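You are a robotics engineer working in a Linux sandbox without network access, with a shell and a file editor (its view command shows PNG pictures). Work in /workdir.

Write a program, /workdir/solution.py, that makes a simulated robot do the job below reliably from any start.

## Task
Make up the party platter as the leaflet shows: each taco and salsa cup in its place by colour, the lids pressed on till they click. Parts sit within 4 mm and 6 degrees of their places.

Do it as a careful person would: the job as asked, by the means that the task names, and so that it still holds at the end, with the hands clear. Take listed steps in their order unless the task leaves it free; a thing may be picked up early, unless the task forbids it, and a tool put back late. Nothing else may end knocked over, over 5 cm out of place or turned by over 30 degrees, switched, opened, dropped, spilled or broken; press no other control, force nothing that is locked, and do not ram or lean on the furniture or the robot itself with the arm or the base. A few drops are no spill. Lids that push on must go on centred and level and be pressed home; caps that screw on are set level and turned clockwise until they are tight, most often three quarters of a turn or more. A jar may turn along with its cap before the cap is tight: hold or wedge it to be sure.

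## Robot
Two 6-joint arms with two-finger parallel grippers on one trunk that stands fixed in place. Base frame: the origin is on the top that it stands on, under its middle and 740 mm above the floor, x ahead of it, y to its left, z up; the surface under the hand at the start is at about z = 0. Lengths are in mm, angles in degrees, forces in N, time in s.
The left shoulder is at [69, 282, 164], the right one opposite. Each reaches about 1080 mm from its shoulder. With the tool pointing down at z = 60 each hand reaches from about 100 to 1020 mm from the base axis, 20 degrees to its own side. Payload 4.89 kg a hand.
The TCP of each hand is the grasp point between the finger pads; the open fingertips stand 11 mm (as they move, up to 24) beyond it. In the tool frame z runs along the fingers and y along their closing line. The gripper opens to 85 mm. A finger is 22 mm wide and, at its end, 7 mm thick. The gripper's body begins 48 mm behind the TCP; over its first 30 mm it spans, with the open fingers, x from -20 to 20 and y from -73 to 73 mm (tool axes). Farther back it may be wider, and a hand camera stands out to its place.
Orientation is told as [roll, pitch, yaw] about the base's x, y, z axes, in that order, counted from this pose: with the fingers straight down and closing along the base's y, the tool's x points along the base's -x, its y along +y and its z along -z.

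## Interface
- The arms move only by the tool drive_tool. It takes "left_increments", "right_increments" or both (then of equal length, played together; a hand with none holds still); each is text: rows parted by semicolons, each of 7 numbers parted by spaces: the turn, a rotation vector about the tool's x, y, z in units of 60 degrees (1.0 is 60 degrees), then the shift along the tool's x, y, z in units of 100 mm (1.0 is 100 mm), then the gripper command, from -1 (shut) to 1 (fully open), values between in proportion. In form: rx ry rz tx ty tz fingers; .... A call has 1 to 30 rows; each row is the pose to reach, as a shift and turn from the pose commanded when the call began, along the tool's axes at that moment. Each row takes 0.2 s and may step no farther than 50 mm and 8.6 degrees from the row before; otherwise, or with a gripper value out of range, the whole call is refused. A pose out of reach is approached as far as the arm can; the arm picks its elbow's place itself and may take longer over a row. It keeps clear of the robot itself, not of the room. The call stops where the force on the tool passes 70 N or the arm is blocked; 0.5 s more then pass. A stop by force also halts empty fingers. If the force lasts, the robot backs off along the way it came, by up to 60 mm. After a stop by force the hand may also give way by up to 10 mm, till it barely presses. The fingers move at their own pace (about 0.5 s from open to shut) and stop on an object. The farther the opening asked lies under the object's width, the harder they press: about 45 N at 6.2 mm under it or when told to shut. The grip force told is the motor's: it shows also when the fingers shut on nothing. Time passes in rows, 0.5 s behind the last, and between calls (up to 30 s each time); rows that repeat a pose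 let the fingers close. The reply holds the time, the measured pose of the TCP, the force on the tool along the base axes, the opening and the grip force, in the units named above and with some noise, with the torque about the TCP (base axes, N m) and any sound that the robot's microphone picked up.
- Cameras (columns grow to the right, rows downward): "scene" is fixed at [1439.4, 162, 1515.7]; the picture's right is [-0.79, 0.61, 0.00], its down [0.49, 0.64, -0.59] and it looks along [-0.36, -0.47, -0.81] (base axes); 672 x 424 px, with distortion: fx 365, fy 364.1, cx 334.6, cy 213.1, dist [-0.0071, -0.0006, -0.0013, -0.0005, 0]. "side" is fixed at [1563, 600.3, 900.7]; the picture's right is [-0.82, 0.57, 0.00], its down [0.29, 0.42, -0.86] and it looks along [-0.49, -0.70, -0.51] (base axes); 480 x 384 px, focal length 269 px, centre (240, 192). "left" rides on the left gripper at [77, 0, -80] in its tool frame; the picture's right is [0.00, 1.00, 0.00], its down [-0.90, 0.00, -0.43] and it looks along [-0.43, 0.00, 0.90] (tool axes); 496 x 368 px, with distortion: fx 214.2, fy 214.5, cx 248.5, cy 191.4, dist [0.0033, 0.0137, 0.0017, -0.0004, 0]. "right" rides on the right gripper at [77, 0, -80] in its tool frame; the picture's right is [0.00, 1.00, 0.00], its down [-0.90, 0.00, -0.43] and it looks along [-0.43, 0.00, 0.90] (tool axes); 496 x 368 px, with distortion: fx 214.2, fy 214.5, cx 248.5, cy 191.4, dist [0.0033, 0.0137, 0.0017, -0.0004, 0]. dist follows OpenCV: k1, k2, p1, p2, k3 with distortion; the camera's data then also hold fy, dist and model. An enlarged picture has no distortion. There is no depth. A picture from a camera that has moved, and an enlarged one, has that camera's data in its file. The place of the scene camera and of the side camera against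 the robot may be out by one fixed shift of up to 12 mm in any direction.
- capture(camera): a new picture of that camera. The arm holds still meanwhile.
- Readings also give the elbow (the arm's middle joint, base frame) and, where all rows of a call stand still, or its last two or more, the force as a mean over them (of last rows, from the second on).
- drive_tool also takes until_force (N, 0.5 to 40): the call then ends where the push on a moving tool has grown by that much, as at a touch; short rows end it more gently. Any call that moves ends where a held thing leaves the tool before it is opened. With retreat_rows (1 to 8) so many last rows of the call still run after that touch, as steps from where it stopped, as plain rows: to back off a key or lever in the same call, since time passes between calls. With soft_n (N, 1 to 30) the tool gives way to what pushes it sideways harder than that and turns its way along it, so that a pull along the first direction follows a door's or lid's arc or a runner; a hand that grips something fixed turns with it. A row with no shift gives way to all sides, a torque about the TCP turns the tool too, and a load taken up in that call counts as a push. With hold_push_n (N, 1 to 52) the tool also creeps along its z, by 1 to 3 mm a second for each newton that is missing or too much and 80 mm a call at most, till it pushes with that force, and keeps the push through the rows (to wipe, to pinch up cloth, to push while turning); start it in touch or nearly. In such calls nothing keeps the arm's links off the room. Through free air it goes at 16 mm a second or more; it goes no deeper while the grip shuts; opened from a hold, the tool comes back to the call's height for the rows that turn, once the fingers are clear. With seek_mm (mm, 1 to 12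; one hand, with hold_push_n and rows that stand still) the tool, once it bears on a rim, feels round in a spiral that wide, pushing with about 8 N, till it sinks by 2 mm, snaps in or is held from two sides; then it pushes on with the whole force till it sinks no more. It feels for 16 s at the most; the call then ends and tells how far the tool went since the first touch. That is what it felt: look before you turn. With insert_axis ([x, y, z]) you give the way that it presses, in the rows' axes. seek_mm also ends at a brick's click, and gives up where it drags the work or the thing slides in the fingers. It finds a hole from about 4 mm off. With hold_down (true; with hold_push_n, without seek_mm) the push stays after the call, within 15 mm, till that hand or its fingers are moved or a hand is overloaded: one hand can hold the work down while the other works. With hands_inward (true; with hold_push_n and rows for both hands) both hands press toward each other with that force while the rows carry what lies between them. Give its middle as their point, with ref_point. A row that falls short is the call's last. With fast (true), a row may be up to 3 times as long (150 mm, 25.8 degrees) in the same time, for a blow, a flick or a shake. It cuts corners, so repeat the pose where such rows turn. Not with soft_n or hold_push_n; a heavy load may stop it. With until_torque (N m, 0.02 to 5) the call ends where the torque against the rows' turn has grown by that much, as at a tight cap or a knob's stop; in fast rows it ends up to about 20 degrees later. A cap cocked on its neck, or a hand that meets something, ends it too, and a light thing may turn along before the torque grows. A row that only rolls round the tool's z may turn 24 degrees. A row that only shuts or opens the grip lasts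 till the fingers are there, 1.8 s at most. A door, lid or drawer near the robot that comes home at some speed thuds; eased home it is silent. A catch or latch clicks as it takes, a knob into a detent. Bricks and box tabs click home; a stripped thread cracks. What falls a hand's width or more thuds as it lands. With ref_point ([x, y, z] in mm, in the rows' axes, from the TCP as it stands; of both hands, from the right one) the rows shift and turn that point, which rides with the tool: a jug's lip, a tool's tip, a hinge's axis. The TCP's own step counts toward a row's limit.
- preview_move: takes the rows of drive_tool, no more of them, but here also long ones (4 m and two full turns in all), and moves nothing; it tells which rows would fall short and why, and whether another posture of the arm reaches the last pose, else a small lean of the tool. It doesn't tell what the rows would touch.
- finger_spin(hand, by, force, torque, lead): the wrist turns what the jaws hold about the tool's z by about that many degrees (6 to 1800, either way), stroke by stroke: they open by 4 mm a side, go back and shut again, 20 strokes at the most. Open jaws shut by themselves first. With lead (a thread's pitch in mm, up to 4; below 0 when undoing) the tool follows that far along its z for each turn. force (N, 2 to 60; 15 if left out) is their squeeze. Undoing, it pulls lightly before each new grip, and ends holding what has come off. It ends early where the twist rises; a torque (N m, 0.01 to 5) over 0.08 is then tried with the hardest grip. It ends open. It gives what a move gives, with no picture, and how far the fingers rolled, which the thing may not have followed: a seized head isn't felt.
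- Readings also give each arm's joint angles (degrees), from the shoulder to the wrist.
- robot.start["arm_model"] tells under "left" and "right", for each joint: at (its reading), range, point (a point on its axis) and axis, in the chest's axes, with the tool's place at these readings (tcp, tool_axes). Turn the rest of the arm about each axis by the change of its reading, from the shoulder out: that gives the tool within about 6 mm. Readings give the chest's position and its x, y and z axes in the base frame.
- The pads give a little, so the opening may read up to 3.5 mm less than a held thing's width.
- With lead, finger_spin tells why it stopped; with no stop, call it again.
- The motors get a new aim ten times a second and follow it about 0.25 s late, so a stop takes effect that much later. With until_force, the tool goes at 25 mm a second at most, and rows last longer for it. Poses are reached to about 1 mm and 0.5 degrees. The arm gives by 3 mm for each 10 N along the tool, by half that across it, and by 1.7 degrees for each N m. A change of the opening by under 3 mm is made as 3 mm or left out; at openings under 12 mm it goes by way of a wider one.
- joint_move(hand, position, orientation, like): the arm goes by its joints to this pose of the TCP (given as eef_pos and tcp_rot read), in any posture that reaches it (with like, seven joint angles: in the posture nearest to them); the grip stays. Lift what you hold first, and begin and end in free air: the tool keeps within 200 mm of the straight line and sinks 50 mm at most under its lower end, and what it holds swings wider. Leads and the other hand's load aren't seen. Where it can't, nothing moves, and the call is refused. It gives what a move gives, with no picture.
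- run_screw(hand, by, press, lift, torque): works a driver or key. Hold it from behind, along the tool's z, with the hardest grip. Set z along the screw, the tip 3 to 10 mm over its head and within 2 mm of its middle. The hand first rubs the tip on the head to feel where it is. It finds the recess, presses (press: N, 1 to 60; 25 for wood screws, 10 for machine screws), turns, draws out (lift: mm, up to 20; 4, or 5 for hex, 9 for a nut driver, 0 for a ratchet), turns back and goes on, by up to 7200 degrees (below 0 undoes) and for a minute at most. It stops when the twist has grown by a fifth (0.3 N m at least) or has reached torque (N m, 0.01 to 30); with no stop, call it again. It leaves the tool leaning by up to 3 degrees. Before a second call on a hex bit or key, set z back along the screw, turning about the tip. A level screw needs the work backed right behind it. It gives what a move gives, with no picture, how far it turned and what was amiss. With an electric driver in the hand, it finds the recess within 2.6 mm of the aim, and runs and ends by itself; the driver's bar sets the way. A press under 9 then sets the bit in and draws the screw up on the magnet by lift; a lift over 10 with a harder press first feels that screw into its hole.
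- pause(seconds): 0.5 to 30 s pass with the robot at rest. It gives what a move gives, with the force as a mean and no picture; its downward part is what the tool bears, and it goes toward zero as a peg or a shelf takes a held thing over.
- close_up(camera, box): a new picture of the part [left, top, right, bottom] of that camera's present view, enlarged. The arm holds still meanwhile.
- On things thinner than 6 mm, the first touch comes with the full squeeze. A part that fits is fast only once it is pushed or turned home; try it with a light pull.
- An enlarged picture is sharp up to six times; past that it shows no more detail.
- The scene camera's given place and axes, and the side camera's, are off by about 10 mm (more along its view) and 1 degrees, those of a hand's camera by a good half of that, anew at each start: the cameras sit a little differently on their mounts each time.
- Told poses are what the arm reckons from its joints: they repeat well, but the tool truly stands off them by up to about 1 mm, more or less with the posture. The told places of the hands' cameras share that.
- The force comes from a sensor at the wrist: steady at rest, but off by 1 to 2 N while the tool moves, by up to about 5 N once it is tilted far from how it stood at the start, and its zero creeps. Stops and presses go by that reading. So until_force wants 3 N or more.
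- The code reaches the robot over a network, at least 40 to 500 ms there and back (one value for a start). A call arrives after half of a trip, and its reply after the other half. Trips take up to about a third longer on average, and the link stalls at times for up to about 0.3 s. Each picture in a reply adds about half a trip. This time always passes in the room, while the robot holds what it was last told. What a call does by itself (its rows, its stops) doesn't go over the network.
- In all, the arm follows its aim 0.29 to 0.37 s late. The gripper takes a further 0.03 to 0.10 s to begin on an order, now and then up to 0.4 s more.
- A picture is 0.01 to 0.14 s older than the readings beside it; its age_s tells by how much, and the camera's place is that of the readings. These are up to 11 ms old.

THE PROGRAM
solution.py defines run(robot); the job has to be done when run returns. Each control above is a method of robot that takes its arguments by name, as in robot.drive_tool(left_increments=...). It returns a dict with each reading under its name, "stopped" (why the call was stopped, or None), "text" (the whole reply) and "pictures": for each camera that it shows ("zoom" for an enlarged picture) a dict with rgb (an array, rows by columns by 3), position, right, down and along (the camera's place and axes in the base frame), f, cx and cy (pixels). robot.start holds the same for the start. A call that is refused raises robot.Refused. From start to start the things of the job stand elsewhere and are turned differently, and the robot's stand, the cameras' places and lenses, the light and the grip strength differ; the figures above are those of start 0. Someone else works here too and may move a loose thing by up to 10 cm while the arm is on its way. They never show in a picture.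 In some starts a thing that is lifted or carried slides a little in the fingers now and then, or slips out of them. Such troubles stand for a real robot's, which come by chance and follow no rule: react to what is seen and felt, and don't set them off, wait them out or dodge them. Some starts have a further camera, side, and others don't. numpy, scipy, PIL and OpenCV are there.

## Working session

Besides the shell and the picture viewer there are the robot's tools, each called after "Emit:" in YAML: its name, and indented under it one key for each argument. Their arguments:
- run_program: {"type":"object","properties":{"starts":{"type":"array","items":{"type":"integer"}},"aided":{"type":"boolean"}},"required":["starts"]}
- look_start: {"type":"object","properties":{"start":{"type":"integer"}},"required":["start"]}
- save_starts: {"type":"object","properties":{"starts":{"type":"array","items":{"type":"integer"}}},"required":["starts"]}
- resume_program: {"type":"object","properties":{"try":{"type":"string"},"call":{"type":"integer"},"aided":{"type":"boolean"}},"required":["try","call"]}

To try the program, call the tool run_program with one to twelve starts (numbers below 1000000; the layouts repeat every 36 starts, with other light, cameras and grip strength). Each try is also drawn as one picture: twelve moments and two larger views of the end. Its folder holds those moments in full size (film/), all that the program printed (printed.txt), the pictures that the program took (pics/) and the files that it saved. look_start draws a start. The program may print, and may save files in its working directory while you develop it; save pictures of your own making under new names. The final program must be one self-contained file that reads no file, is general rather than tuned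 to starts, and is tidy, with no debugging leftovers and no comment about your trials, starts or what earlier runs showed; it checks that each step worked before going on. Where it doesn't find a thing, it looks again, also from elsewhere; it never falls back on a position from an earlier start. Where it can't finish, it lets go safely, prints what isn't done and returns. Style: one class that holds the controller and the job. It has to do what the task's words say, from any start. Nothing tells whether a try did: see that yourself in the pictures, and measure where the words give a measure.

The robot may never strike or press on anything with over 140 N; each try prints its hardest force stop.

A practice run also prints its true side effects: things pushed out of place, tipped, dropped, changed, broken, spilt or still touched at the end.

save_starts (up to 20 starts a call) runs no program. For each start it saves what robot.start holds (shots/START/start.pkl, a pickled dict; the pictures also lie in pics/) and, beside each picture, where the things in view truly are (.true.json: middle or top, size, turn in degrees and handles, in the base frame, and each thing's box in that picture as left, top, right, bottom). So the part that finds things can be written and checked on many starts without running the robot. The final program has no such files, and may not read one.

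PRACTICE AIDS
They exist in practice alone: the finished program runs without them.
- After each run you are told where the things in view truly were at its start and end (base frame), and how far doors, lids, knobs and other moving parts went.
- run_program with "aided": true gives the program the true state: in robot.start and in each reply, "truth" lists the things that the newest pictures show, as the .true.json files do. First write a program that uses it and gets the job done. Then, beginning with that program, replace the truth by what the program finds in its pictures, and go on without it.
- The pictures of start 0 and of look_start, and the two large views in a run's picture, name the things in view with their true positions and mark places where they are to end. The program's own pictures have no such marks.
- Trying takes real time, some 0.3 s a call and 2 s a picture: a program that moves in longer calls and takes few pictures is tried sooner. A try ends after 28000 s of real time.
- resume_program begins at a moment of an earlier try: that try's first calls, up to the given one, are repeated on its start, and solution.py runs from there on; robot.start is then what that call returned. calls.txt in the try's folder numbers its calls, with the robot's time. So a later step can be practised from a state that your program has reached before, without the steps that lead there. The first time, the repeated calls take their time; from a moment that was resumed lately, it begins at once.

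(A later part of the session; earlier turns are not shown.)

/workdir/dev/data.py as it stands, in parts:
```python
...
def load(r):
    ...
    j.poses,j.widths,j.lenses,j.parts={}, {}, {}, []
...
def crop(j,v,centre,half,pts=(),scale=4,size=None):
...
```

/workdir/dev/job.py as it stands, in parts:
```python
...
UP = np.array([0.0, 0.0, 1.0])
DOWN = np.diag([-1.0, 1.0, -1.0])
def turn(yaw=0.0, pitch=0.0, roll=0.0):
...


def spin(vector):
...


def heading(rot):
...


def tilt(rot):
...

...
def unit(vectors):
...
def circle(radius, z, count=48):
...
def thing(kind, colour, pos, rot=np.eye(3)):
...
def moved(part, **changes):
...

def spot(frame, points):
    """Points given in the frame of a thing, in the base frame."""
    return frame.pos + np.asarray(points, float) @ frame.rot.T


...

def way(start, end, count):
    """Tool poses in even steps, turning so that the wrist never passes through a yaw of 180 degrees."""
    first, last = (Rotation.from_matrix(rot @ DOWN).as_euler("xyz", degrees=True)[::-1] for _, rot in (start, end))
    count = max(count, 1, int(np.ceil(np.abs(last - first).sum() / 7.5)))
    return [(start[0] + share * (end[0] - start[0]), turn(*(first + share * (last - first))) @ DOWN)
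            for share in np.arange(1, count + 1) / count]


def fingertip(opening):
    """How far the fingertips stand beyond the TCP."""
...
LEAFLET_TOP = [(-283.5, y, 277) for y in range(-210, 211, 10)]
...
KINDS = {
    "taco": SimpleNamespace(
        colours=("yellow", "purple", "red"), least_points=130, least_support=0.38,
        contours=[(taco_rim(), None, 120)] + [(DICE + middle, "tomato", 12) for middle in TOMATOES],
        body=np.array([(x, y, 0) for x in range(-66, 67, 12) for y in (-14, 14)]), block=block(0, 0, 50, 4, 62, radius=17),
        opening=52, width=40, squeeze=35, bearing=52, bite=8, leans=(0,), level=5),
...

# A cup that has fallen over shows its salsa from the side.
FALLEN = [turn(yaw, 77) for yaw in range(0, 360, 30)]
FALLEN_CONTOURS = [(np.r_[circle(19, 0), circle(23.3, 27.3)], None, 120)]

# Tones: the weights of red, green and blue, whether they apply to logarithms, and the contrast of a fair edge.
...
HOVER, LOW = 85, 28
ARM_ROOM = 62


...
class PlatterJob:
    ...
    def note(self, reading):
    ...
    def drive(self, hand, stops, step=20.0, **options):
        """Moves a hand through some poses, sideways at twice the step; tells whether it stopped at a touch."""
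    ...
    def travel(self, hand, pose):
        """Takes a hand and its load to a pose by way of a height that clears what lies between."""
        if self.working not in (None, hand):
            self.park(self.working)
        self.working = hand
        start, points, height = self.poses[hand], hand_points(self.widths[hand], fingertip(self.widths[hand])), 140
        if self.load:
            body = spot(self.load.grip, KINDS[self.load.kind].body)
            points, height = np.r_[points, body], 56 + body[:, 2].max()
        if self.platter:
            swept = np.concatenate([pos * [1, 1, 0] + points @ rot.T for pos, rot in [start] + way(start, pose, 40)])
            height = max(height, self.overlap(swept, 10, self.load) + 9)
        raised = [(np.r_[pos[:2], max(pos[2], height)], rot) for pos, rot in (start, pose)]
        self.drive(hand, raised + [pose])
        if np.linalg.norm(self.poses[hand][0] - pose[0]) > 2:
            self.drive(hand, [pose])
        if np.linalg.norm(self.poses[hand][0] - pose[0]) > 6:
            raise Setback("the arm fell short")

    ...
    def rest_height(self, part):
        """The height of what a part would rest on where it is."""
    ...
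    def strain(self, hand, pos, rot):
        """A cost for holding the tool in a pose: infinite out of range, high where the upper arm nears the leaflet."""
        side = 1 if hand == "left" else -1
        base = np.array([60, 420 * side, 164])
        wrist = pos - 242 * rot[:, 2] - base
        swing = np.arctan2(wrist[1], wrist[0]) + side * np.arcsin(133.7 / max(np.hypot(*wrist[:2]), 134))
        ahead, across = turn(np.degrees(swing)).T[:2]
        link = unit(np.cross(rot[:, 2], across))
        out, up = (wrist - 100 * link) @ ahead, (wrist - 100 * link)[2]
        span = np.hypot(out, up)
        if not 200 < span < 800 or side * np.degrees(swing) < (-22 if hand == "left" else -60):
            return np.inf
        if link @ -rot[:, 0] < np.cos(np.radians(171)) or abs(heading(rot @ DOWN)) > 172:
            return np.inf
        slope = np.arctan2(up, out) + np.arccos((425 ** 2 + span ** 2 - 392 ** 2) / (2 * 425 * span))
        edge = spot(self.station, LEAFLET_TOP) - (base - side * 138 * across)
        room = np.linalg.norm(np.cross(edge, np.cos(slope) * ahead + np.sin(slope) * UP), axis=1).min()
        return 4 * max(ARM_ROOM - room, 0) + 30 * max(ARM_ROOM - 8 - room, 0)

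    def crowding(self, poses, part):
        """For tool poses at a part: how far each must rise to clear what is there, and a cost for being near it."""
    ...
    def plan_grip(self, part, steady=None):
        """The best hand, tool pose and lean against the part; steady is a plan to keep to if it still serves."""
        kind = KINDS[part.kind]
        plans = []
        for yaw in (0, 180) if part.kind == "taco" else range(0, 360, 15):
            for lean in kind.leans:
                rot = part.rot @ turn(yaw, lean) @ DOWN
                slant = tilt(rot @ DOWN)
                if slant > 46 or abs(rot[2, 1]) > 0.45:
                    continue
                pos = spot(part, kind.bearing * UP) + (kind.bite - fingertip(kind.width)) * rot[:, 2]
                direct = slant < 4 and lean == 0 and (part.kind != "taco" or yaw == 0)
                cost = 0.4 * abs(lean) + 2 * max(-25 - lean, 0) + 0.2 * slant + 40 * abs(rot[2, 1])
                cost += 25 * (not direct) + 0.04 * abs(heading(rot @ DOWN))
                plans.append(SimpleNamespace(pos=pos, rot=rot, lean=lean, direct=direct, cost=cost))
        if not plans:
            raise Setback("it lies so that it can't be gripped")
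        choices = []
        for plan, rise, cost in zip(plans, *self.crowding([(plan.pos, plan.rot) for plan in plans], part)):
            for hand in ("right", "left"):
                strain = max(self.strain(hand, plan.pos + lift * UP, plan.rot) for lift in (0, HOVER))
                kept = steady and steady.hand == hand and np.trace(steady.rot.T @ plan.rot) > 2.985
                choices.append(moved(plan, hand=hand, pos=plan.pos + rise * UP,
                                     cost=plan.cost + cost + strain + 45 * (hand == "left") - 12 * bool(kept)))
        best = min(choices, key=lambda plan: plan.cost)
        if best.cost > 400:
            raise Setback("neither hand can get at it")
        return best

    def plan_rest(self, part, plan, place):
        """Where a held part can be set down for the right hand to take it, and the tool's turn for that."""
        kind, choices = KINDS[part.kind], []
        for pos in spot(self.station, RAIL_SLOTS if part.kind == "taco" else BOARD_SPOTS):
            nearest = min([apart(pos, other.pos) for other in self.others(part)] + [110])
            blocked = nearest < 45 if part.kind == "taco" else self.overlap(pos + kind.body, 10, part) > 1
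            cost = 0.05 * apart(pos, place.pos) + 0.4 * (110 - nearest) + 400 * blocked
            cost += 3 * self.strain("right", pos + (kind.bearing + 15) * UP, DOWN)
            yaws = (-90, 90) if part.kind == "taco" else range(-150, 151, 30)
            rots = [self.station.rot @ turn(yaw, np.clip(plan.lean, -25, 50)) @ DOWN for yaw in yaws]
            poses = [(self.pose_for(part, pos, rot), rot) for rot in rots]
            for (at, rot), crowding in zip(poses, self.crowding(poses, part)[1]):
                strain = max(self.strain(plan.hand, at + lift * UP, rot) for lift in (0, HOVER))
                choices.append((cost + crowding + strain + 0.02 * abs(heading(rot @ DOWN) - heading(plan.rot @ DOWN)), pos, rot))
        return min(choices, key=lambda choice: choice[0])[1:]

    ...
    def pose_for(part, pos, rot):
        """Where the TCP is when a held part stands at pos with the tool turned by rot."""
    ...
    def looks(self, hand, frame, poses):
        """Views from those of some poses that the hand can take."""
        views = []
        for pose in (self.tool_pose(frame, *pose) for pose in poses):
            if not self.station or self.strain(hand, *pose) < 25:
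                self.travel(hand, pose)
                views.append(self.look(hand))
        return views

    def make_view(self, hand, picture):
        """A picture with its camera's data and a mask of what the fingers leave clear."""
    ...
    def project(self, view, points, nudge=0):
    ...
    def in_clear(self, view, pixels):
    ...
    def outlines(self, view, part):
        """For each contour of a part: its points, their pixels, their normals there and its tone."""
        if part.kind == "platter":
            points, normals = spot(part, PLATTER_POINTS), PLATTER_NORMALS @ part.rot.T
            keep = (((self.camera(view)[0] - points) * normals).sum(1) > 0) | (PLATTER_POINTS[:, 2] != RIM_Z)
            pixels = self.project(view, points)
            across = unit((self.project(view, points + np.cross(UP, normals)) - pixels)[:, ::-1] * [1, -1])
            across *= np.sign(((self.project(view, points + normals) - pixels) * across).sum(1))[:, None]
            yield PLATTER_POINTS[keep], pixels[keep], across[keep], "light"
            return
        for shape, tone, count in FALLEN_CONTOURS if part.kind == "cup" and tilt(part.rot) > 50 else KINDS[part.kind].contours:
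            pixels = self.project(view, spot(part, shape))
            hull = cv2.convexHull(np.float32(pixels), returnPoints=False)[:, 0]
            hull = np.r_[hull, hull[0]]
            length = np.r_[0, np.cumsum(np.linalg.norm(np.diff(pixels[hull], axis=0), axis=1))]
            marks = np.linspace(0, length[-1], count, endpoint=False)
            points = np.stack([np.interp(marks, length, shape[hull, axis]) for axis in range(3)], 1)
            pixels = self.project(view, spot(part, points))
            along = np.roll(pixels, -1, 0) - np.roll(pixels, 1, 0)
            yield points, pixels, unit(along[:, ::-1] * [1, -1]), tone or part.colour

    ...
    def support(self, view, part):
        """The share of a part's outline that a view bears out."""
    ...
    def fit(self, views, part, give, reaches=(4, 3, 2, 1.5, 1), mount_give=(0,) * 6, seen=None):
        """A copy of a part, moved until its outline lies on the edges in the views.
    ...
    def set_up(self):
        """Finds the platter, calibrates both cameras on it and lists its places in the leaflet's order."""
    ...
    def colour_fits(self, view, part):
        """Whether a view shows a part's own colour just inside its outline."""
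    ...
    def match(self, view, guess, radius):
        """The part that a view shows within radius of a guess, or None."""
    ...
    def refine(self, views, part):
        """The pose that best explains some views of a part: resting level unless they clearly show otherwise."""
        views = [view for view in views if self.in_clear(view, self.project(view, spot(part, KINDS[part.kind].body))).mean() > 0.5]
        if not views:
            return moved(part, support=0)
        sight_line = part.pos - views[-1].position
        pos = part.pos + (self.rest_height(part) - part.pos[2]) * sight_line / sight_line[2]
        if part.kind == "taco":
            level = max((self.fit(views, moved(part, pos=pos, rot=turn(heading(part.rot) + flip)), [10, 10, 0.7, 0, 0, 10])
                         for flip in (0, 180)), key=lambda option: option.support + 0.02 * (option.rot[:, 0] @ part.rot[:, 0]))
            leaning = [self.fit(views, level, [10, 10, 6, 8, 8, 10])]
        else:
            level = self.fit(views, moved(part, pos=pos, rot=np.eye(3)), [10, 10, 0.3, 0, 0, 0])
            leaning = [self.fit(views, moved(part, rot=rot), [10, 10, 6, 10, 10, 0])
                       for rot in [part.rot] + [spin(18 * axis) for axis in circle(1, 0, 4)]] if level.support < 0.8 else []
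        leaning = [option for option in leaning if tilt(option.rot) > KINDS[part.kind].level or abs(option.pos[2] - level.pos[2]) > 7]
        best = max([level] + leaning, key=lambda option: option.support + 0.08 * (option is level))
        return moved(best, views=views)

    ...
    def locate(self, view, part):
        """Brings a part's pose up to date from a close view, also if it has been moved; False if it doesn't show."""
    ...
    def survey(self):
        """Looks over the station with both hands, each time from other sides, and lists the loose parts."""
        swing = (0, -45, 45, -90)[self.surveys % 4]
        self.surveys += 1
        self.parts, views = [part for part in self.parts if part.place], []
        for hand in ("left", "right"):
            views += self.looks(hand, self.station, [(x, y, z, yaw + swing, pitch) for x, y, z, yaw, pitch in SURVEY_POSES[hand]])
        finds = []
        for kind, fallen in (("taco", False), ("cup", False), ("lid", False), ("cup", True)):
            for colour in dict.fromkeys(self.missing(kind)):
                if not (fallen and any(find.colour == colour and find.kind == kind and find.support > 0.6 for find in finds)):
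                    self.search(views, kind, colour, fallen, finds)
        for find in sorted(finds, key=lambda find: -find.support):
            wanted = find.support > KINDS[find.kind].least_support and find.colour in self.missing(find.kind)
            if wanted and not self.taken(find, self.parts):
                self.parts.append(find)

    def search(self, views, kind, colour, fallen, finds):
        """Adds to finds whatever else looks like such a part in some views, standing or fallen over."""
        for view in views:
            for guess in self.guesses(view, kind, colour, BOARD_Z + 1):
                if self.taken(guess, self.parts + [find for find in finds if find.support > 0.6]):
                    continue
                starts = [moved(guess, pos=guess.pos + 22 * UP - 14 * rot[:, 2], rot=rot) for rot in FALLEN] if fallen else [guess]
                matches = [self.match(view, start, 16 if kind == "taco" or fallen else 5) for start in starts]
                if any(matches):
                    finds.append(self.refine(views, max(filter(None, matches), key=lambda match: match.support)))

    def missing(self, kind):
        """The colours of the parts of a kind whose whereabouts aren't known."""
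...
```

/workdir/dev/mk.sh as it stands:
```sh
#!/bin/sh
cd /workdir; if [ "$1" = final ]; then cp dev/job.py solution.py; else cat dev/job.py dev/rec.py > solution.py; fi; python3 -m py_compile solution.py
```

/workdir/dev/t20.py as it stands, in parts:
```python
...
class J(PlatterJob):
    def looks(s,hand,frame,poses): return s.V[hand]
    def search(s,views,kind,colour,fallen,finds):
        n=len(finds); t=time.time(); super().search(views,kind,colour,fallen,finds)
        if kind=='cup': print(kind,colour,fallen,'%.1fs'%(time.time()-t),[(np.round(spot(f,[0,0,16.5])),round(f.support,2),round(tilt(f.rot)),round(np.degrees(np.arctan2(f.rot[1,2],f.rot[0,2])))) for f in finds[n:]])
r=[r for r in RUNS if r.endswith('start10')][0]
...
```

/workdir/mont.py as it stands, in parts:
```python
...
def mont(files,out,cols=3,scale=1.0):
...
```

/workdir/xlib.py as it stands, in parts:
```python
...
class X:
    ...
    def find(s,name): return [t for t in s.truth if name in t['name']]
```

```bash
cd /workdir
cat > dev/replay.py <<'E'
"""Replays a recorded try: gives the job object as it was at each capture."""
import pickle,glob,numpy as np,os,sys
import job
from job import *
from data import crop,mont
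np.set_printoptions(precision=2,suppress=True,linewidth=200)
def rec(r): return pickle.load(open(glob.glob('/workdir/runs/'+r+'/rec.pkl')[0],'rb'))
class Done(BaseException): pass
class Tape:
    Refused=RuntimeError
    def __init__(s,L): s.L=L; s.start=L[0][2]; s.n=0
    def __getattr__(s,k):
        def f(**kw):
            s.n+=1
            if s.L[s.n][0]!=k: raise Done(f'diverged at {s.n}')
            return s.L[s.n][2]
        return f
def setup(r):
    L=rec(r); j=PlatterJob(Tape(L)); j.set_up(); return j,L
def view_at(j,L,n):
    m=max(i for i in range(n) if 'right_eef_pos' in L[i][2]); j.note(L[m][2])
    h=L[n][1]['camera']; return j.make_view(h,L[n][2]['pictures'][h])
E
cd dev; cat > t21.py <<'E'
from replay import *
j,L=setup('016_start10'); ims=[]
for n in (164,176,201,203,229,231,245,247,272):
    v=view_at(j,L,n); t=[t for t in L[n][2]['truth'] if 'white' in t['name']]
    print(n,j.poses[v.hand][0],Rotation.from_matrix(j.poses[v.hand][1]@DOWN).as_euler('xyz',degrees=True),t)
    rot=turn(0,78); p=thing('cup','white',np.array([729,-330,22.])-16.5*rot[:,2],rot)
    ims.append(crop(j,v,[729,-330,22],0,[(j.project(v,spot(p,circle(a,b,16))),c) for a,b,c in((19,0,(0,0,255)),(23.3,27.3,(255,0,0)),(26.4,32.5,(0,160,0)))],2,(420,380)))
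mont(ims,'/workdir/v/a.png',3,1)
E
python3 t21.py
```

```text
164 [ 745.98 -330.62  124.15] [ 13.   15.4 172.1] [{'name': 'white salsa cup', 'centre': [729.0, -330.0, 22.0], 'size': [52.0, 52.0, 33.0], 'yaw': 37.0, 'tilt': 78, 'foot_top_z': [-11.0, 55.0]}]
176 [ 745.49 -330.15  126.39] [-13.2 -15.8  -7.7] [{'name': 'white salsa cup', 'centre': [729.0, -330.0, 22.0], 'size': [52.0, 52.0, 33.0], 'yaw': 37.0, 'tilt': 78, 'foot_top_z': [-11.0, 55.0]}]
201 [ 743.87 -329.23  125.62] [ 13.4  14.  172. ] [{'name': 'white salsa cup', 'centre': [729.0, -330.0, 22.0], 'size': [52.0, 52.0, 33.0], 'yaw': 37.0, 'tilt': 78, 'foot_top_z': [-11.0, 55.0]}]
203 [ 744.06 -329.23  150.02] [ 13.4  14.  171.9] [{'name': 'white salsa cup', 'centre': [729.0, -330.0, 22.0], 'size': [52.0, 52.0, 33.0], 'yaw': 37.0, 'tilt': 78, 'foot_top_z': [-11.0, 55.0]}]
229 [ 748.43 -334.67  122.63] [ -21.1  -41.6 -169.2] [{'name': 'white salsa cup', 'centre': [729.0, -330.0, 22.0], 'size': [52.0, 52.0, 33.0], 'yaw': 37.0, 'tilt': 78, 'foot_top_z': [-11.0, 55.0]}]
231 [ 747.94 -334.31  149.91] [ -21.   -41.5 -169.3] [{'name': 'white salsa cup', 'centre': [729.0, -330.0, 22.0], 'size': [52.0, 52.0, 33.0], 'yaw': 37.0, 'tilt': 78, 'foot_top_z': [-11.0, 55.0]}]
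245 [ 744.18 -328.61  126.02] [ 13.4  13.9 171.8] [{'name': 'white salsa cup', 'centre': [729.0, -330.0, 22.0], 'size': [52.0, 52.0, 33.0], 'yaw': 37.0, 'tilt': 78, 'foot_top_z': [-11.0, 55.0]}]
247 [ 743.78 -328.61  149.62] [ 13.4  13.9 171.8] [{'name': 'white salsa cup', 'centre': [729.0, -330.0, 22.0], 'size': [52.0, 52.0, 33.0], 'yaw': 37.0, 'tilt': 78, 'foot_top_z': [-11.0, 55.0]}]
272 [ 747.03 -332.75  125.2 ] [ -21.3  -39.5 -169. ] [{'name': 'white salsa cup', 'centre': [729.0, -330.0, 22.0], 'size': [52.0, 52.0, 33.0], 'yaw': 37.0, 'tilt': 78, 'foot_top_z': [-11.0, 55.0]}]
```

View /workdir/v/a.png

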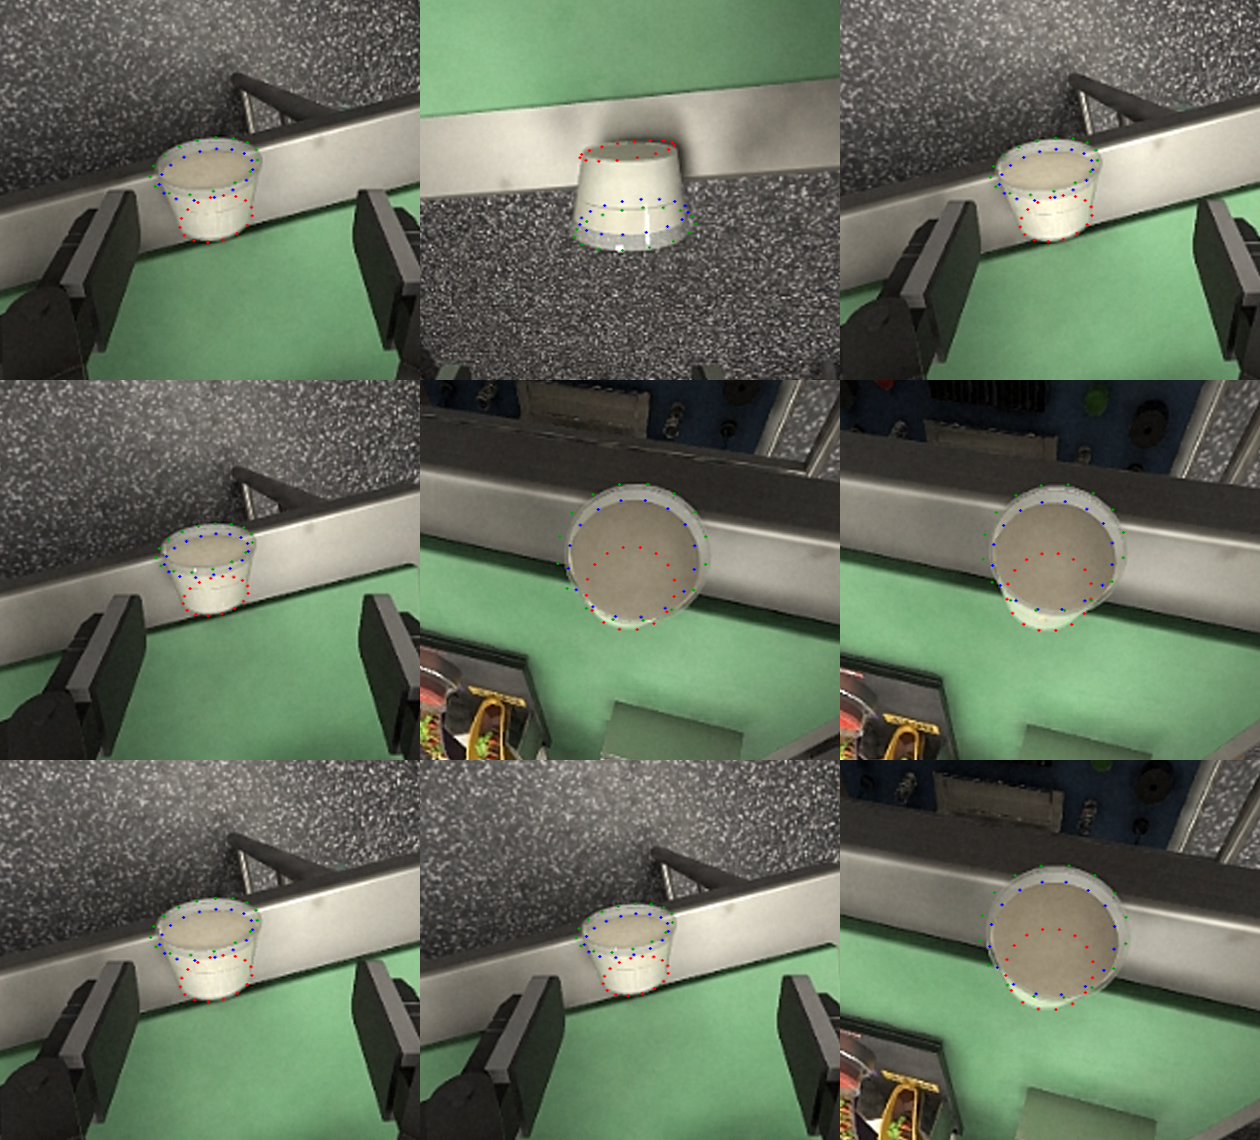

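```bash
cd /workdir/dev; cat > t22.py <<'E'
from replay import *
j,L=setup('016_start10')
NS=(164,176,201,203,229,231,245,247,272)
V={n:view_at(j,L,n) for n in NS}
SV=[view_at(j,L,n) for n in range(len(L)) if L[n][0]=='capture' and (20<n<40 or 177<n<195 or 204<n<220)]
pickle.dump((j.mounts,j.casts,j.platter,V,SV),open('/tmp/f10.pkl','wb'))
rot=turn(0,77); p=thing('cup','white',np.array([729,-330,22.])-16.5*rot[:,2],rot)
vis=[v for v in SV if j.in_clear(v,j.project(v,spot(p,KINDS['cup'].body))).mean()>.5]
print(len(SV),len(vis))
opts={'salsa':[(np.r_[circle(19,0),circle(23.3,27.3)],None,120)],
 'salsa+rim':[(np.r_[circle(19,0),circle(23.3,27.3)],None,80),(circle(26.4,32.5),'rim',48)],
 'all clear':[(np.r_[circle(19,0),circle(26,32.5)],'clear',120)],
 'all rim':[(np.r_[circle(19,0),circle(26,32.5)],'rim',120)],
 'all25 rim':[(np.r_[circle(19,0),circle(25,32.5)],'rim',120)],
 'both':[(np.r_[circle(19,0),circle(23.3,27.3)],None,64),(np.r_[circle(19,0),circle(25.5,32.5)],'clear',64)]}
for k,c in opts.items():
    job.FALLEN_CONTOURS=c; print(k)
    f=j.fit(list(V.values())+vis,p,[5,5,5,5,5,0]); print('  all',spot(f,[0,0,16.5]),tilt(f.rot).round(),np.degrees(np.arctan2(f.rot[1,2],f.rot[0,2])).round(),np.round([j.support(v,f) for v in list(V.values())+vis],2))
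    print('  colour',[bool(j.colour_fits(v,f)) for v in V.values()])
    R=[j.fit([v],moved(f,pos=f.pos+[2,-2,0]),[.5,10,10,10,0,0]) for v in V.values()]
    print('  single',[np.round(spot(r,[0,0,16.5])-spot(f,[0,0,16.5]))[:2].astype(int).tolist()+[int(np.degrees(np.arctan2(r.rot[1,2],r.rot[0,2]))),round(float(r.support),2)] for r in R])
E
python3 t22.py
```

```text
24 7
salsa
  all [ 729.18 -330.43   21.07] 78.0 -6.0 [0.46 0.65 0.43 0.35 0.22 0.28 0.42 0.36 0.26 0.48 0.71 0.56 0.56 0.63 0.56 0.62]
  colour [True, True, True, True, True, True, True, True, True]
  single [[0, 0, -2, 0.49], [0, 0, -6, 0.74], [6, 0, -4, 0.53], [0, -1, -1, 0.44], [7, -1, 6, 0.44], [6, 0, 1, 0.41], [0, -1, -1, 0.47], [0, -1, -1, 0.43], [4, -2, -12, 0.35]]
salsa+rim
  all [ 729.06 -330.52   21.2 ] 78.0 -6.0 [0.43 0.58 0.4  0.37 0.21 0.21 0.4  0.38 0.24 0.49 0.61 0.54 0.53 0.58 0.5  0.53]
  colour [True, True, True, True, True, True, True, True, True]
  single [[0, 0, -5, 0.45], [0, 0, -6, 0.64], [-1, 0, -6, 0.42], [0, -1, -7, 0.41], [-2, 0, -9, 0.33], [-2, 0, -9, 0.36], [0, 0, -7, 0.41], [0, -1, -8, 0.4], [4, -1, -4, 0.26]]
all clear
  all [ 729.23 -330.95   21.42] 78.0 -8.0 [0.76 0.66 0.76 0.74 0.6  0.49 0.75 0.78 0.54 0.66 0.74 0.6  0.61 0.59 0.66 0.68]
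  colour [True, True, True, True, True, True, True, True, True]
  single [[0, 0, -7, 0.81], [1, 0, -5, 0.76], [0, 0, -7, 0.79], [0, 0, -7, 0.78], [-1, 0, -8, 0.72], [-2, 1, -8, 0.76], [0, 0, -7, 0.79], [0, 0, -7, 0.8], [-2, 1, -5, 0.73]]
all rim
  all [ 729.15 -331.15   21.44] 78.0 -8.0 [0.64 0.55 0.64 0.61 0.55 0.45 0.62 0.64 0.5  0.53 0.66 0.53 0.5  0.5  0.5  0.58]
  colour [True, True, True, True, True, True, True, True, True]
  single [[0, 0, -7, 0.66], [1, 1, -4, 0.6], [0, 0, -8, 0.67], [0, 0, -7, 0.64], [-1, 0, -8, 0.64], [-2, 1, -9, 0.67], [0, 0, -8, 0.66], [0, 0, -7, 0.65], [-2, 1, -5, 0.69]]
all25 rim
  all [ 729.69 -330.67   21.63] 78.0 -7.0 [0.66 0.58 0.65 0.63 0.63 0.61 0.67 0.64 0.65 0.5  0.67 0.53 0.55 0.55 0.57 0.56]
  colour [True, True, True, True, True, True, True, True, True]
  single [[0, 0, -6, 0.67], [1, 0, -6, 0.59], [0, 0, -6, 0.68], [0, 0, -6, 0.63], [0, 0, -6, 0.64], [-1, 0, -7, 0.68], [0, 0, -6, 0.68], [0, 0, -6, 0.65], [0, 0, -6, 0.65]]
both
  all [ 729.31 -330.73   21.36] 78.0 -7.0 [0.6  0.68 0.59 0.57 0.47 0.47 0.58 0.57 0.48 0.57 0.7  0.56 0.6  0.59 0.62 0.62]
  colour [True, True, True, True, True, True, True, True, True]
  single [[0, 0, -6, 0.62], [0, 0, -6, 0.7], [0, 0, -7, 0.6], [0, 0, -6, 0.6], [0, 0, -7, 0.48], [-1, 0, -8, 0.52], [0, 0, -7, 0.6], [0, 0, -6, 0.59], [-1, 0, -6, 0.5]]
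```

```bash
cd /workdir/dev; cat > room.py <<'E'
from replay import *
def room(j,hand,pos,rot):
    side = 1 if hand == "left" else -1
    base = np.array([60, 420 * side, 164]); wrist = pos - 242 * rot[:, 2] - base
    swing = np.arctan2(wrist[1], wrist[0]) + side * np.arcsin(133.7 / max(np.hypot(*wrist[:2]), 134))
    ahead, across = turn(np.degrees(swing)).T[:2]; link = unit(np.cross(rot[:, 2], across))
    out, up = (wrist - 100 * link) @ ahead, (wrist - 100 * link)[2]; span = np.hypot(out, up)
    slope = np.arctan2(up, out) + np.arccos(np.clip((425 ** 2 + span ** 2 - 392 ** 2) / (2 * 425 * span),-1,1))
    edge = spot(j.station, LEAFLET_TOP) - (base - side * 138 * across)
    return np.linalg.norm(np.cross(edge, np.cos(slope) * ahead + np.sin(slope) * UP), axis=1).min(), np.degrees(swing), span
def scan(r,lim=60):
    j,L=setup(r); P={}
    for n,(k,kw,o) in enumerate(L):
        if k=='drive_tool':
            h='left' if 'left_increments' in kw else 'right'; pos,rot=P[h]
            rows=np.array([[float(x) for x in row.split()] for row in kw[h+'_increments'].split(';')])
            R=[room(j,h,pos+rot@w[3:6]*100,rot@spin(w[:3]*60)) for w in rows]; R=np.array(R); i=R[:,0].argmin()
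            lean=[o[key] for key in o if 'leant' in key]
            if R[i,0]<lim or lean or (h=='left' and R[:,1].min()<-23): print(n,h,'min %.0f at %d/%d ends %.0f %.0f'%(R[i,0],i,len(R),R[0,0],R[-1,0]),'swing %.0f'%R[i,1],o[h+'_eef_pos'],o[h+'_tcp_rot'],lean)
        if 'right_eef_pos' in o:
            for h in('left','right'): P[h]=np.array(o[h+'_eef_pos']),turn(*o[h+'_tcp_rot'][::-1])@DOWN
if __name__=='__main__':
    for r in sys.argv[1:]: print(r); scan(r)
E
python3 room.py 016_start1 016_start10
```

```text
016_start1
016_start10
173 right min 56 at 5/6 ends 62 56 swing 2 [745.7, -330.1, 40.9] [-13.2, -15.8, -7.7] []
225 right min 54 at 5/6 ends 60 54 swing -4 [745.8, -332.1, 41.2] [1.2, -16.4, -5.7] []
227 right min 7 at 24/30 ends 59 41 swing 3 [747.4, -334.3, 140.0] [-18.2, -37.8, -146.2] ['']
228 right min 46 at 0/5 ends 46 53 swing -3 [749.1, -335.0, 122.7] [-21.1, -41.6, -169.2] []
230 right min 55 at 0/2 ends 55 56 swing -7 [748.3, -334.2, 149.9] [-21.0, -41.5, -169.3] []
232 right min 7 at 9/30 ends 54 73 swing 3 [753.5, -334.3, 133.4] [1.6, -18.2, -7.8] []
237 right min 54 at 5/6 ends 59 54 swing -4 [745.4, -332.0, 41.8] [1.1, -13.8, -6.8] []
239 right min 58 at 0/9 ends 58 73 swing -4 [745.4, -329.7, 124.7] [-13.9, -10.4, -6.5] []
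270 right min 7 at 20/30 ends 70 48 swing 3 [747.7, -331.6, 140.1] [-21.3, -39.5, -169.1] []
271 right min 48 at 0/1 ends 48 48 swing -7 [747.4, -333.0, 124.6] [-21.3, -39.5, -169.0] []
273 right min 48 at 0/2 ends 48 48 swing -7 [747.2, -332.6, 149.3] [-21.3, -39.4, -169.0] []
275 right min 17 at 5/30 ends 47 144 swing -1 [553.9, -283.5, 234.3] [-1.2, -2.4, -11.2] []
299 right min 55 at 5/6 ends 62 55 swing 2 [746.4, -329.8, 40.2] [-13.3, -15.1, -7.1] []
301 right min 30 at 15/21 ends 60 50 swing -7 [747.7, -333.6, 122.8] [23.0, 40.1, 6.2] []
303 right min 32 at 3/14 ends 49 73 swing -8 [735.4, -328.5, 129.8] [1.9, -9.7, -7.7] []
308 right min 54 at 5/6 ends 59 54 swing -4 [744.8, -331.6, 41.7] [1.8, -15.0, -6.1] []
310 right min 8 at 24/30 ends 59 41 swing 3 [749.3, -334.5, 139.9] [-18.7, -38.2, -146.0] []
311 right min 47 at 0/5 ends 47 55 swing -3 [748.4, -334.1, 121.7] [-21.7, -41.4, -168.6] []
313 right min 54 at 0/2 ends 54 55 swing -7 [748.4, -334.2, 149.9] [-21.6, -41.3, -168.6] []
315 right min 7 at 9/30 ends 55 74 swing 2 [751.7, -332.7, 144.7] [-4.1, -12.1, 1.1] []
316 right min 54 at 15/30 ends 73 75 swing -2 [754.2, -331.4, 132.7] [13.0, 17.0, 170.9] []
```

```bash
cd /workdir/dev; python3 - <<'E'
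s=open('job.py').read()
def rep(a,b):
    global s
    assert s.count(a)==1,(s.count(a),a)
    s=s.replace(a,b)
rep('''# A cup that has fallen over shows its salsa from the side.
FALLEN = [turn(yaw, 77) for yaw in range(0, 360, 30)]
FALLEN_CONTOURS = [(np.r_[circle(19, 0), circle(23.3, 27.3)], None, 120)]
''','''# A cup that has fallen over: its tilt, the height of the middle of its foot, and its outline.
FALLEN_TILT, FALLEN_Z = 77, 18.5
FALLEN_CONTOURS = [(np.r_[circle(19, 0), circle(25.4, 32.5)], "clear", 120)]
''')
rep('''FALLEN_CONTOURS if part.kind == "cup" and tilt(part.rot) > 50 else KINDS''','''FALLEN_CONTOURS if fallen(part) else KINDS''')
rep('''def spot(frame, points):''','''def fallen(part):
    return part.kind == "cup" and tilt(part.rot) > 50


def spot(frame, points):''')
rep('''def way(start, end, count):
    """Tool poses in even steps, turning so that the wrist never passes through a yaw of 180 degrees."""
    first, last = (Rotation.from_matrix(rot @ DOWN).as_euler("xyz", degrees=True)[::-1] for _, rot in (start, end))
    count = max(count, 1, int(np.ceil(np.abs(last - first).sum() / 7.5)))
    return [(start[0] + share * (end[0] - start[0]), turn(*(first + share * (last - first))) @ DOWN)
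            for share in np.arange(1, count + 1) / count]
''','''def attitude(rot):
    """The tool's roll about its own axis, followed by its leans about the base's x and y."""
    return Rotation.from_matrix(rot @ DOWN).as_euler("zxy", degrees=True)


def way(start, end, count):
    """Tool poses in even steps, such that the wrist moves straight and never rolls through 180 degrees."""
    first, last = attitude(start[1]), attitude(end[1])
    count = max(count, 1, int(np.ceil(np.abs(last - first).sum() / 7.5)))
    shares = np.arange(1, count + 1)[:, None] / count
    rots = Rotation.from_euler("zxy", first + shares * (last - first), degrees=True).as_matrix() @ DOWN
    return list(zip(start[0] + shares * (end[0] - start[0]), rots))
''')
rep('''        raised = [(np.r_[pos[:2], max(pos[2], height)], rot) for pos, rot in (start, pose)]
        self.drive(hand, raised + [pose])
''','''        routes = [[(np.r_[pos[:2], max(pos[2], height + extra)], rot) for pos, rot in (start, pose)]
                  for extra in (0, 40, 80, 120)]
        self.drive(hand, min(routes, key=lambda ends: max(self.strain(hand, *step) for step in way(*ends, 10))) + [pose])
''')
rep('''or abs(heading(rot @ DOWN)) > 172:
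            return np.inf
''','''or abs(attitude(rot)[0]) > 174:
            return np.inf
        if not self.station:
            return 0
''')
rep('''        return 4 * max(ARM_ROOM - room, 0) + 30 * max(ARM_ROOM - 8 - room, 0)''','''        return np.interp(room, (49, 54, 62), (200, 32, 0), left=np.inf)''')
rep('''ARM_ROOM = 62
''','')
rep('''            if not self.station or self.strain(hand, *pose) < 25:''','''            if self.strain(hand, *pose) < 25:''')
rep('''        pos = part.pos + (self.rest_height(part) - part.pos[2]) * sight_line / sight_line[2]
        if part.kind == "taco":
''','''        pos = part.pos + (self.rest_height(part) + FALLEN_Z * fallen(part) - part.pos[2]) * sight_line / sight_line[2]
        if fallen(part):
            rot = turn(np.degrees(np.arctan2(part.rot[1, 2], part.rot[0, 2])), FALLEN_TILT)
            level = self.fit(views, moved(part, pos=pos, rot=rot), [0.3, 10, 10, 10, 0, 0])
            leaning = [self.fit(views, level, [6, 10, 10, 10, 8, 0])]
        elif part.kind == "taco":
''')
rep('''        for kind, fallen in (("taco", False), ("cup", False), ("lid", False), ("cup", True)):
            for colour in dict.fromkeys(self.missing(kind)):
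                if not (fallen and any(find.colour == colour and find.kind == kind and find.support > 0.6 for find in finds)):
                    self.search(views, kind, colour, fallen, finds)
''','''        for kind, lying in (("taco", False), ("cup", False), ("lid", False), ("cup", True)):
            for colour in dict.fromkeys(self.missing(kind)):
                if not (lying and any((find.kind, find.colour) == (kind, colour) and find.support > 0.6 for find in finds)):
                    self.search(views, kind, colour, lying, finds)
''')
rep('''    def search(self, views, kind, colour, fallen, finds):
        """Adds to finds whatever else looks like such a part in some views, standing or fallen over."""
''','''    def search(self, views, kind, colour, lying, finds):
        """Adds to finds whatever else looks like such a part in some views, standing or lying on its side."""
        sideways = [turn(yaw, FALLEN_TILT) for yaw in range(0, 360, 30)]
''')
rep('''for rot in FALLEN] if fallen else [guess]
                matches = [self.match(view, start, 16 if kind == "taco" or fallen else 5) for start in starts]''','''for rot in sideways] if lying else [guess]
                matches = [self.match(view, start, 16 if kind == "taco" or lying else 5) for start in starts]''')
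open('job.py','w').write(s)
E
sed -i 's/fallen,finds/lying,finds/g; s/colour,fallen,/colour,lying,/; s/round(f.support,2),round(tilt(f.rot))/round(float(f.support),2),round(tilt(f.rot))/; s/for f in finds\[n:\]\]/for f in finds[n:] if f.support>.42]/' t20.py; python3 t20.py
cat > t23.py <<'E'
from replay import *
j,L=setup('016_start10')
NS=(164,176,201,203,229,231,245,247,272)
j.parts=[]
for n in NS:
    v=view_at(j,L,n)
    rot=turn(-3,75); p=thing('cup','white',np.array([734,-331,25.])-16.5*rot[:,2],rot)
    ok=j.locate(v,p); print(n,ok,spot(p,[0,0,16.5]),tilt(p.rot).round(),np.degrees(np.arctan2(p.rot[1,2],p.rot[0,2])).round(),round(p.support,2))
    pl=j.plan_grip(p); print('   ',pl.hand,pl.pos,attitude(pl.rot),pl.lean,round(pl.cost))
E
python3 t23.py
```

```text
cup red False 0.7s [(array([ 643., -429.,   28.]), 0.67, 0, 0)]
cup green False 0.7s [(array([ 659., -146.,   28.]), 0.67, 0, 0)]
cup white False 3.3s [(array([608., 128.,  28.]), 0.44, 0, 0)]
cup white True 7.7s [(array([483.,  60.,  43.]), 0.48, 82, 89), (array([ 729., -330.,   22.]), 0.67, 77, -5), (array([ 712., -370.,   23.]), 0.45, 77, 84), (array([424.,  51.,  43.]), 0.43, 77, 90), (array([ 476., -137.,   43.]), 0.43, 77, -93)]
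taco red [479. 236.  14.] 0.81 0
taco yellow [ 519. -375.   14.] 0.78 0
taco red [420. 239.  14.] 0.77 0
lid None [616. 162.  12.] 0.72 0
taco yellow [ 399. -371.   14.] 0.7 0
cup green [ 659. -146.   12.] 0.67 0
lid None [633. 335.   8.] 0.67 13
cup white [ 713. -328.   18.] 0.67 77
cup red [ 643. -429.   12.] 0.67 0
lid None [702.  82.  12.] 0.65 0
taco purple [ 459. -373.   13.] 0.65 0
taco purple [539. 235.  14.] 0.63 0
[{'name': 'white salsa cup', 'centre': [729.0, -330.0, 22.0], 'size': [52.0, 52.0, 33.0], 'yaw': 37.0, 'tilt': 78, 'foot_top_z': [-11.0, 55.0]}]
164 True [ 729.67 -331.05   22.12] 77.0 -7.0 0.8
    right [ 741.57 -329.59   36.27] [172.58 -16.4  -11.  ] 90 113
176 True [ 729.9  -330.77   21.17] 79.0 -6.0 0.8
    right [ 742.32 -329.02   34.82] [ -5.85 -15.91  -9.11] -90 282
201 True [ 729.22 -330.87   22.13] 77.0 -8.0 0.8
    right [ 741.13 -329.47   36.27] [172.28 -16.47 -10.91] 90 112
203 True [ 729.69 -330.88   22.1 ] 77.0 -7.0 0.79
    right [ 741.59 -329.4    36.24] [172.63 -16.4  -11.01] 90 113
229 True [ 729.86 -330.94   22.  ] 77.0 -9.0 0.73
    right [ 741.79 -329.73   36.14] [171.29 -16.67 -10.62] 90 116
231 True [ 729.08 -330.58   21.84] 77.0 -9.0 0.75
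    right [ 741.01 -329.52   35.98] [170.71 -16.59 -10.48] 90 113
245 True [ 729.67 -331.02   22.09] 77.0 -8.0 0.8
    right [ 741.58 -329.6    36.23] [172.38 -16.43 -10.94] 90 113
247 True [ 729.55 -330.96   22.1 ] 77.0 -7.0 0.82
    right [ 741.45 -329.52   36.24] [172.5  -16.4  -10.97] 90 113
272 True [ 729.53 -330.43   21.92] 77.0 -5.0 0.72
    right [ 741.37 -328.5    36.06] [ -5.21 -16.   -11.61] -90 235
```

```bash
cd /workdir/dev; python3 - <<'E'
s=open('job.py').read()
def rep(a,b):
    global s
    assert s.count(a)==1,(s.count(a),a)
    s=s.replace(a,b)
rep("abs(attitude(rot)[0]) > 174","abs(attitude(rot)[0]) > 177")
rep("abs(rot[2, 1]) > 0.45","abs(rot[2, 1]) > 0.55")
rep("np.clip(plan.lean, -25, 50)","np.clip(plan.lean, -25, 58)")
rep("if not 200 < span < 800 or side","if not 200 < span < 800 or up < 0 or side")
open('job.py','w').write(s)
E
cat >> t23.py <<'E'
p.grip=SimpleNamespace(pos=(p.pos-pl.pos)@pl.rot*[1,0,1],rot=pl.rot.T@p.rot)
pos,rot=j.plan_rest(p,pl,j.places[8]); print(pos,attitude(rot),j.pose_for(p,pos,rot),tilt(rot@p.grip.rot),j.strain('right',j.pose_for(p,pos,rot),rot))
E
python3 t23.py; sh mk.sh
```

```text
164 True [ 729.67 -331.05   22.12] 77.0 -7.0 0.8
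    right [ 741.57 -329.59   36.27] [172.58 -16.4  -11.  ] 90 113
176 True [ 729.9  -330.77   21.17] 79.0 -6.0 0.8
    right [ 742.32 -329.02   34.82] [ -5.85 -15.91  -9.11] -90 282
201 True [ 729.22 -330.87   22.13] 77.0 -8.0 0.8
    right [ 741.13 -329.47   36.27] [172.28 -16.47 -10.91] 90 112
203 True [ 729.69 -330.88   22.1 ] 77.0 -7.0 0.79
    right [ 741.59 -329.4    36.24] [172.63 -16.4  -11.01] 90 113
229 True [ 729.86 -330.94   22.  ] 77.0 -9.0 0.73
    right [ 741.79 -329.73   36.14] [171.29 -16.67 -10.62] 90 116
231 True [ 729.08 -330.58   21.84] 77.0 -9.0 0.75
    right [ 741.01 -329.52   35.98] [170.71 -16.59 -10.48] 90 113
245 True [ 729.67 -331.02   22.09] 77.0 -8.0 0.8
    right [ 741.58 -329.6    36.23] [172.38 -16.43 -10.94] 90 113
247 True [ 729.55 -330.96   22.1 ] 77.0 -7.0 0.82
    right [ 741.45 -329.52   36.24] [172.5  -16.4  -10.97] 90 113
272 True [ 729.53 -330.43   21.92] 77.0 -5.0 0.72
    right [ 741.37 -328.5    36.06] [ -5.21 -16.   -11.61] -90 235
[652.52  25.91  12.  ] [ -1.73  -0.81 -24.99] [675.72  25.14  52.2 ] 65.0 0.0
```

```bash
cd /workdir/dev; cat > t24.py <<'E'
from replay import *
from room import room
j,L=setup('016_start10'); j.parts=[]
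rot=turn(-6,77); p=thing('cup','white',np.array([729.5,-330.5,22.])-16.5*rot[:,2],rot); kind=KINDS['cup']
for yaw in (150,165,180,195,210):
    for lean in (45,60,75,90):
        rot=p.rot@turn(yaw,lean)@DOWN; pos=spot(p,kind.bearing*UP)+(kind.bite-fingertip(kind.width))*rot[:,2]
        print(yaw,lean,attitude(rot),pos,np.round(room(j,'right',pos,rot)),j.strain('right',pos,rot),j.strain('right',pos+85*UP,rot),np.round(j.crowding([(pos,rot)],p)).ravel())
print(L[0][2]['arm_model']['right'])
E
python3 t24.py
```

```text
150 45 [152.72 -17.1   37.75] [ 750.31 -328.58   33.99] [ 31.   2. 767.] inf inf [  7. 180.]
150 60 [157.78 -23.41  23.23] [ 747.73 -327.39   35.  ] [  8.   4. 706.] inf inf [  6. 109.]
150 75 [164.7  -28.27   7.45] [ 744.87 -326.51   35.35] [ 35.   6. 640.] inf 88.00483349301643 [ 3. 24.]
150 90 [173.16 -31.17  -9.52] [ 741.92 -326.     35.01] [ 51.   7. 575.] 135.04621424286665 0.0 [  6. 108.]
165 45 [164.2   -7.24  33.78] [ 749.92 -330.52   34.79] [ 25.  -1. 749.] inf inf [0. 0.]
165 60 [166.55 -11.05  19.08] [ 747.26 -329.76   35.98] [ 19.   0. 683.] inf inf [0. 0.]
165 75 [169.85 -14.14   4.03] [ 744.34 -329.16   36.44] [ 41.   1. 615.] inf 18.245164282761692 [0. 0.]
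165 90 [173.91 -16.27 -11.36] [ 741.37 -328.74   36.13] [ 55.   2. 549.] inf inf [0. 0.]
180 45 [174.91   3.18  31.86] [ 749.64 -332.62   35.06] [ 29.  -4. 736.] inf inf [0. 0.]
180 60 [174.26   1.75  16.91] [ 746.91 -332.33   36.31] [ 27.  -4. 667.] inf inf [0. 0.]
180 75 [174.     0.21   1.99] [ 743.95 -332.02   36.81] [ 43.  -4. 597.] inf inf [0. 0.]
180 90 [174.15  -1.35 -12.93] [ 740.97 -331.71   36.52] [ 53.  -4. 529.] inf inf [0. 0.]
195 45 [-174.45   13.77   31.9 ] [ 749.48 -334.73   34.79] [ 37.  -8. 730.] inf inf [0. 0.]
195 60 [-178.27   14.72   16.45] [ 746.72 -334.91   35.98] [ 33.  -8. 659.] inf inf [0. 0.]
195 75 [177.77  14.66   0.94] [ 743.74 -334.9    36.44] [ 43.  -9. 586.] inf inf [0. 0.]
195 90 [173.99  13.57 -14.49] [ 740.74 -334.69   36.13] [ 50. -10. 516.] inf inf [0. 0.]
210 45 [-163.1    24.16   34.08] [ 749.46 -336.7    33.99] [ 47. -11. 732.] inf inf [  7. 180.]
210 60 [-170.24   27.64   17.84] [ 746.69 -337.34   35.  ] [ 41. -12. 659.] inf inf [  6. 109.]
210 75 [-178.36   29.14    0.86] [ 743.7  -337.6    35.35] [ 45. -14. 584.] inf inf [ 3. 24.]
210 90 [173.35  28.48 -16.25] [ 740.71 -337.49   35.01] [ 49. -15. 512.] inf 13.547977516497923 [  6. 108.]
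{'at': [10.13, 5.64, 0.0, 88.15, 93.82, 89.96, 10.3], 'range': [[-170.0, 170.0], [-95.0, 112.0], [0.0, 0.0], [2.0, 164.0], [-66.0, 273.0], [-170.0, 170.0], [-175.0, 175.0]], 'point': [[60.0, -420.0, 0.0], [35.7, -284.1, 0.0], [35.7, -284.1, 0.0], [99.9, -405.8, 423.0], [484.9, -337.0, 397.0], [462.6, -212.0, 397.0], [561.1, -194.3, 297.1]], 'axis': [[0.0, 0.0, 1.0], [-0.1758, 0.9844, 0.0], [0.0, 0.0, 0.0], [-0.1758, 0.9844, 0.0], [0.1758, -0.9844, 0.0], [-0.9844, -0.1758, -0.0004], [0.0003, 0.0007, -1.0]], 'slides': [False, False, False, False, False, False, False], 'tcp': [561.1, -194.2, 155.0], 'tool_axes': [[-1.0, 0.003, -0.0003], [0.003, 1.0, 0.0007], [0.0003, 0.0007, -1.0]]}
```

```bash
cd /workdir/dev; python3 - <<'E'
s=open('job.py').read()
def rep(a,b):
    global s
    assert s.count(a)==1,(s.count(a),a)
    s=s.replace(a,b)
rep('''        if link @ -rot[:, 0] < np.cos(np.radians(171)) or abs(attitude(rot)[0]) > 177:
''','''        roll = attitude(rot)[0]
        if link @ -rot[:, 0] < np.cos(np.radians(173)) or max(abs(roll), abs(roll - np.degrees(swing))) > 177:
''')
rep('''yaws = (-90, 90) if part.kind == "taco" else range(-150, 151, 30)''','''yaws = (-90, 90) if part.kind == "taco" else (-135, -90, -45, 45, 90, 135)''')
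open('job.py','w').write(s)
E
python3 t23.py; sh mk.sh; grep -n "capture" ../runs/016_start10/calls.txt | sed -n '38,50p'
```

```text
164 True [ 729.67 -331.05   22.12] 77.0 -7.0 0.8
    right [ 741.57 -329.59   36.27] [172.58 -16.4  -11.  ] 90 113
176 True [ 729.9  -330.77   21.17] 79.0 -6.0 0.8
    right [ 742.32 -329.02   34.82] [174.15 -15.91  -9.11] 90 158
201 True [ 729.22 -330.87   22.13] 77.0 -8.0 0.8
    right [ 741.13 -329.47   36.27] [172.28 -16.47 -10.91] 90 112
203 True [ 729.69 -330.88   22.1 ] 77.0 -7.0 0.79
    right [ 741.59 -329.4    36.24] [172.63 -16.4  -11.01] 90 113
229 True [ 729.86 -330.94   22.  ] 77.0 -9.0 0.73
    right [ 741.79 -329.73   36.14] [171.29 -16.67 -10.62] 90 116
231 True [ 729.08 -330.58   21.84] 77.0 -9.0 0.75
    right [ 741.01 -329.52   35.98] [170.71 -16.59 -10.48] 90 113
245 True [ 729.67 -331.02   22.09] 77.0 -8.0 0.8
    right [ 741.58 -329.6    36.23] [172.38 -16.43 -10.94] 90 113
247 True [ 729.55 -330.96   22.1 ] 77.0 -7.0 0.82
    right [ 741.45 -329.52   36.24] [172.5  -16.4  -10.97] 90 113
272 True [ 729.53 -330.43   21.92] 77.0 -5.0 0.72
    right [ 741.37 -328.5    36.06] [174.79 -16.   -11.61] 90 111
[652.52  25.91  12.  ] [150.47 -38.27 -47.55] [657.05  21.07  54.14] 32.00000000000003 0.0
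99:99 212.0 s capture
101:101 216.5 s capture
103:103 218.8 s capture
106:106 222.7 s capture
109:109 229.4 s capture
114:114 238.2 s capture
116:116 242.7 s capture
118:118 245.0 s capture
121:121 249.0 s capture
124:124 255.7 s capture
129:129 264.3 s capture
131:131 269.3 s capture
133:133 271.7 s capture
```

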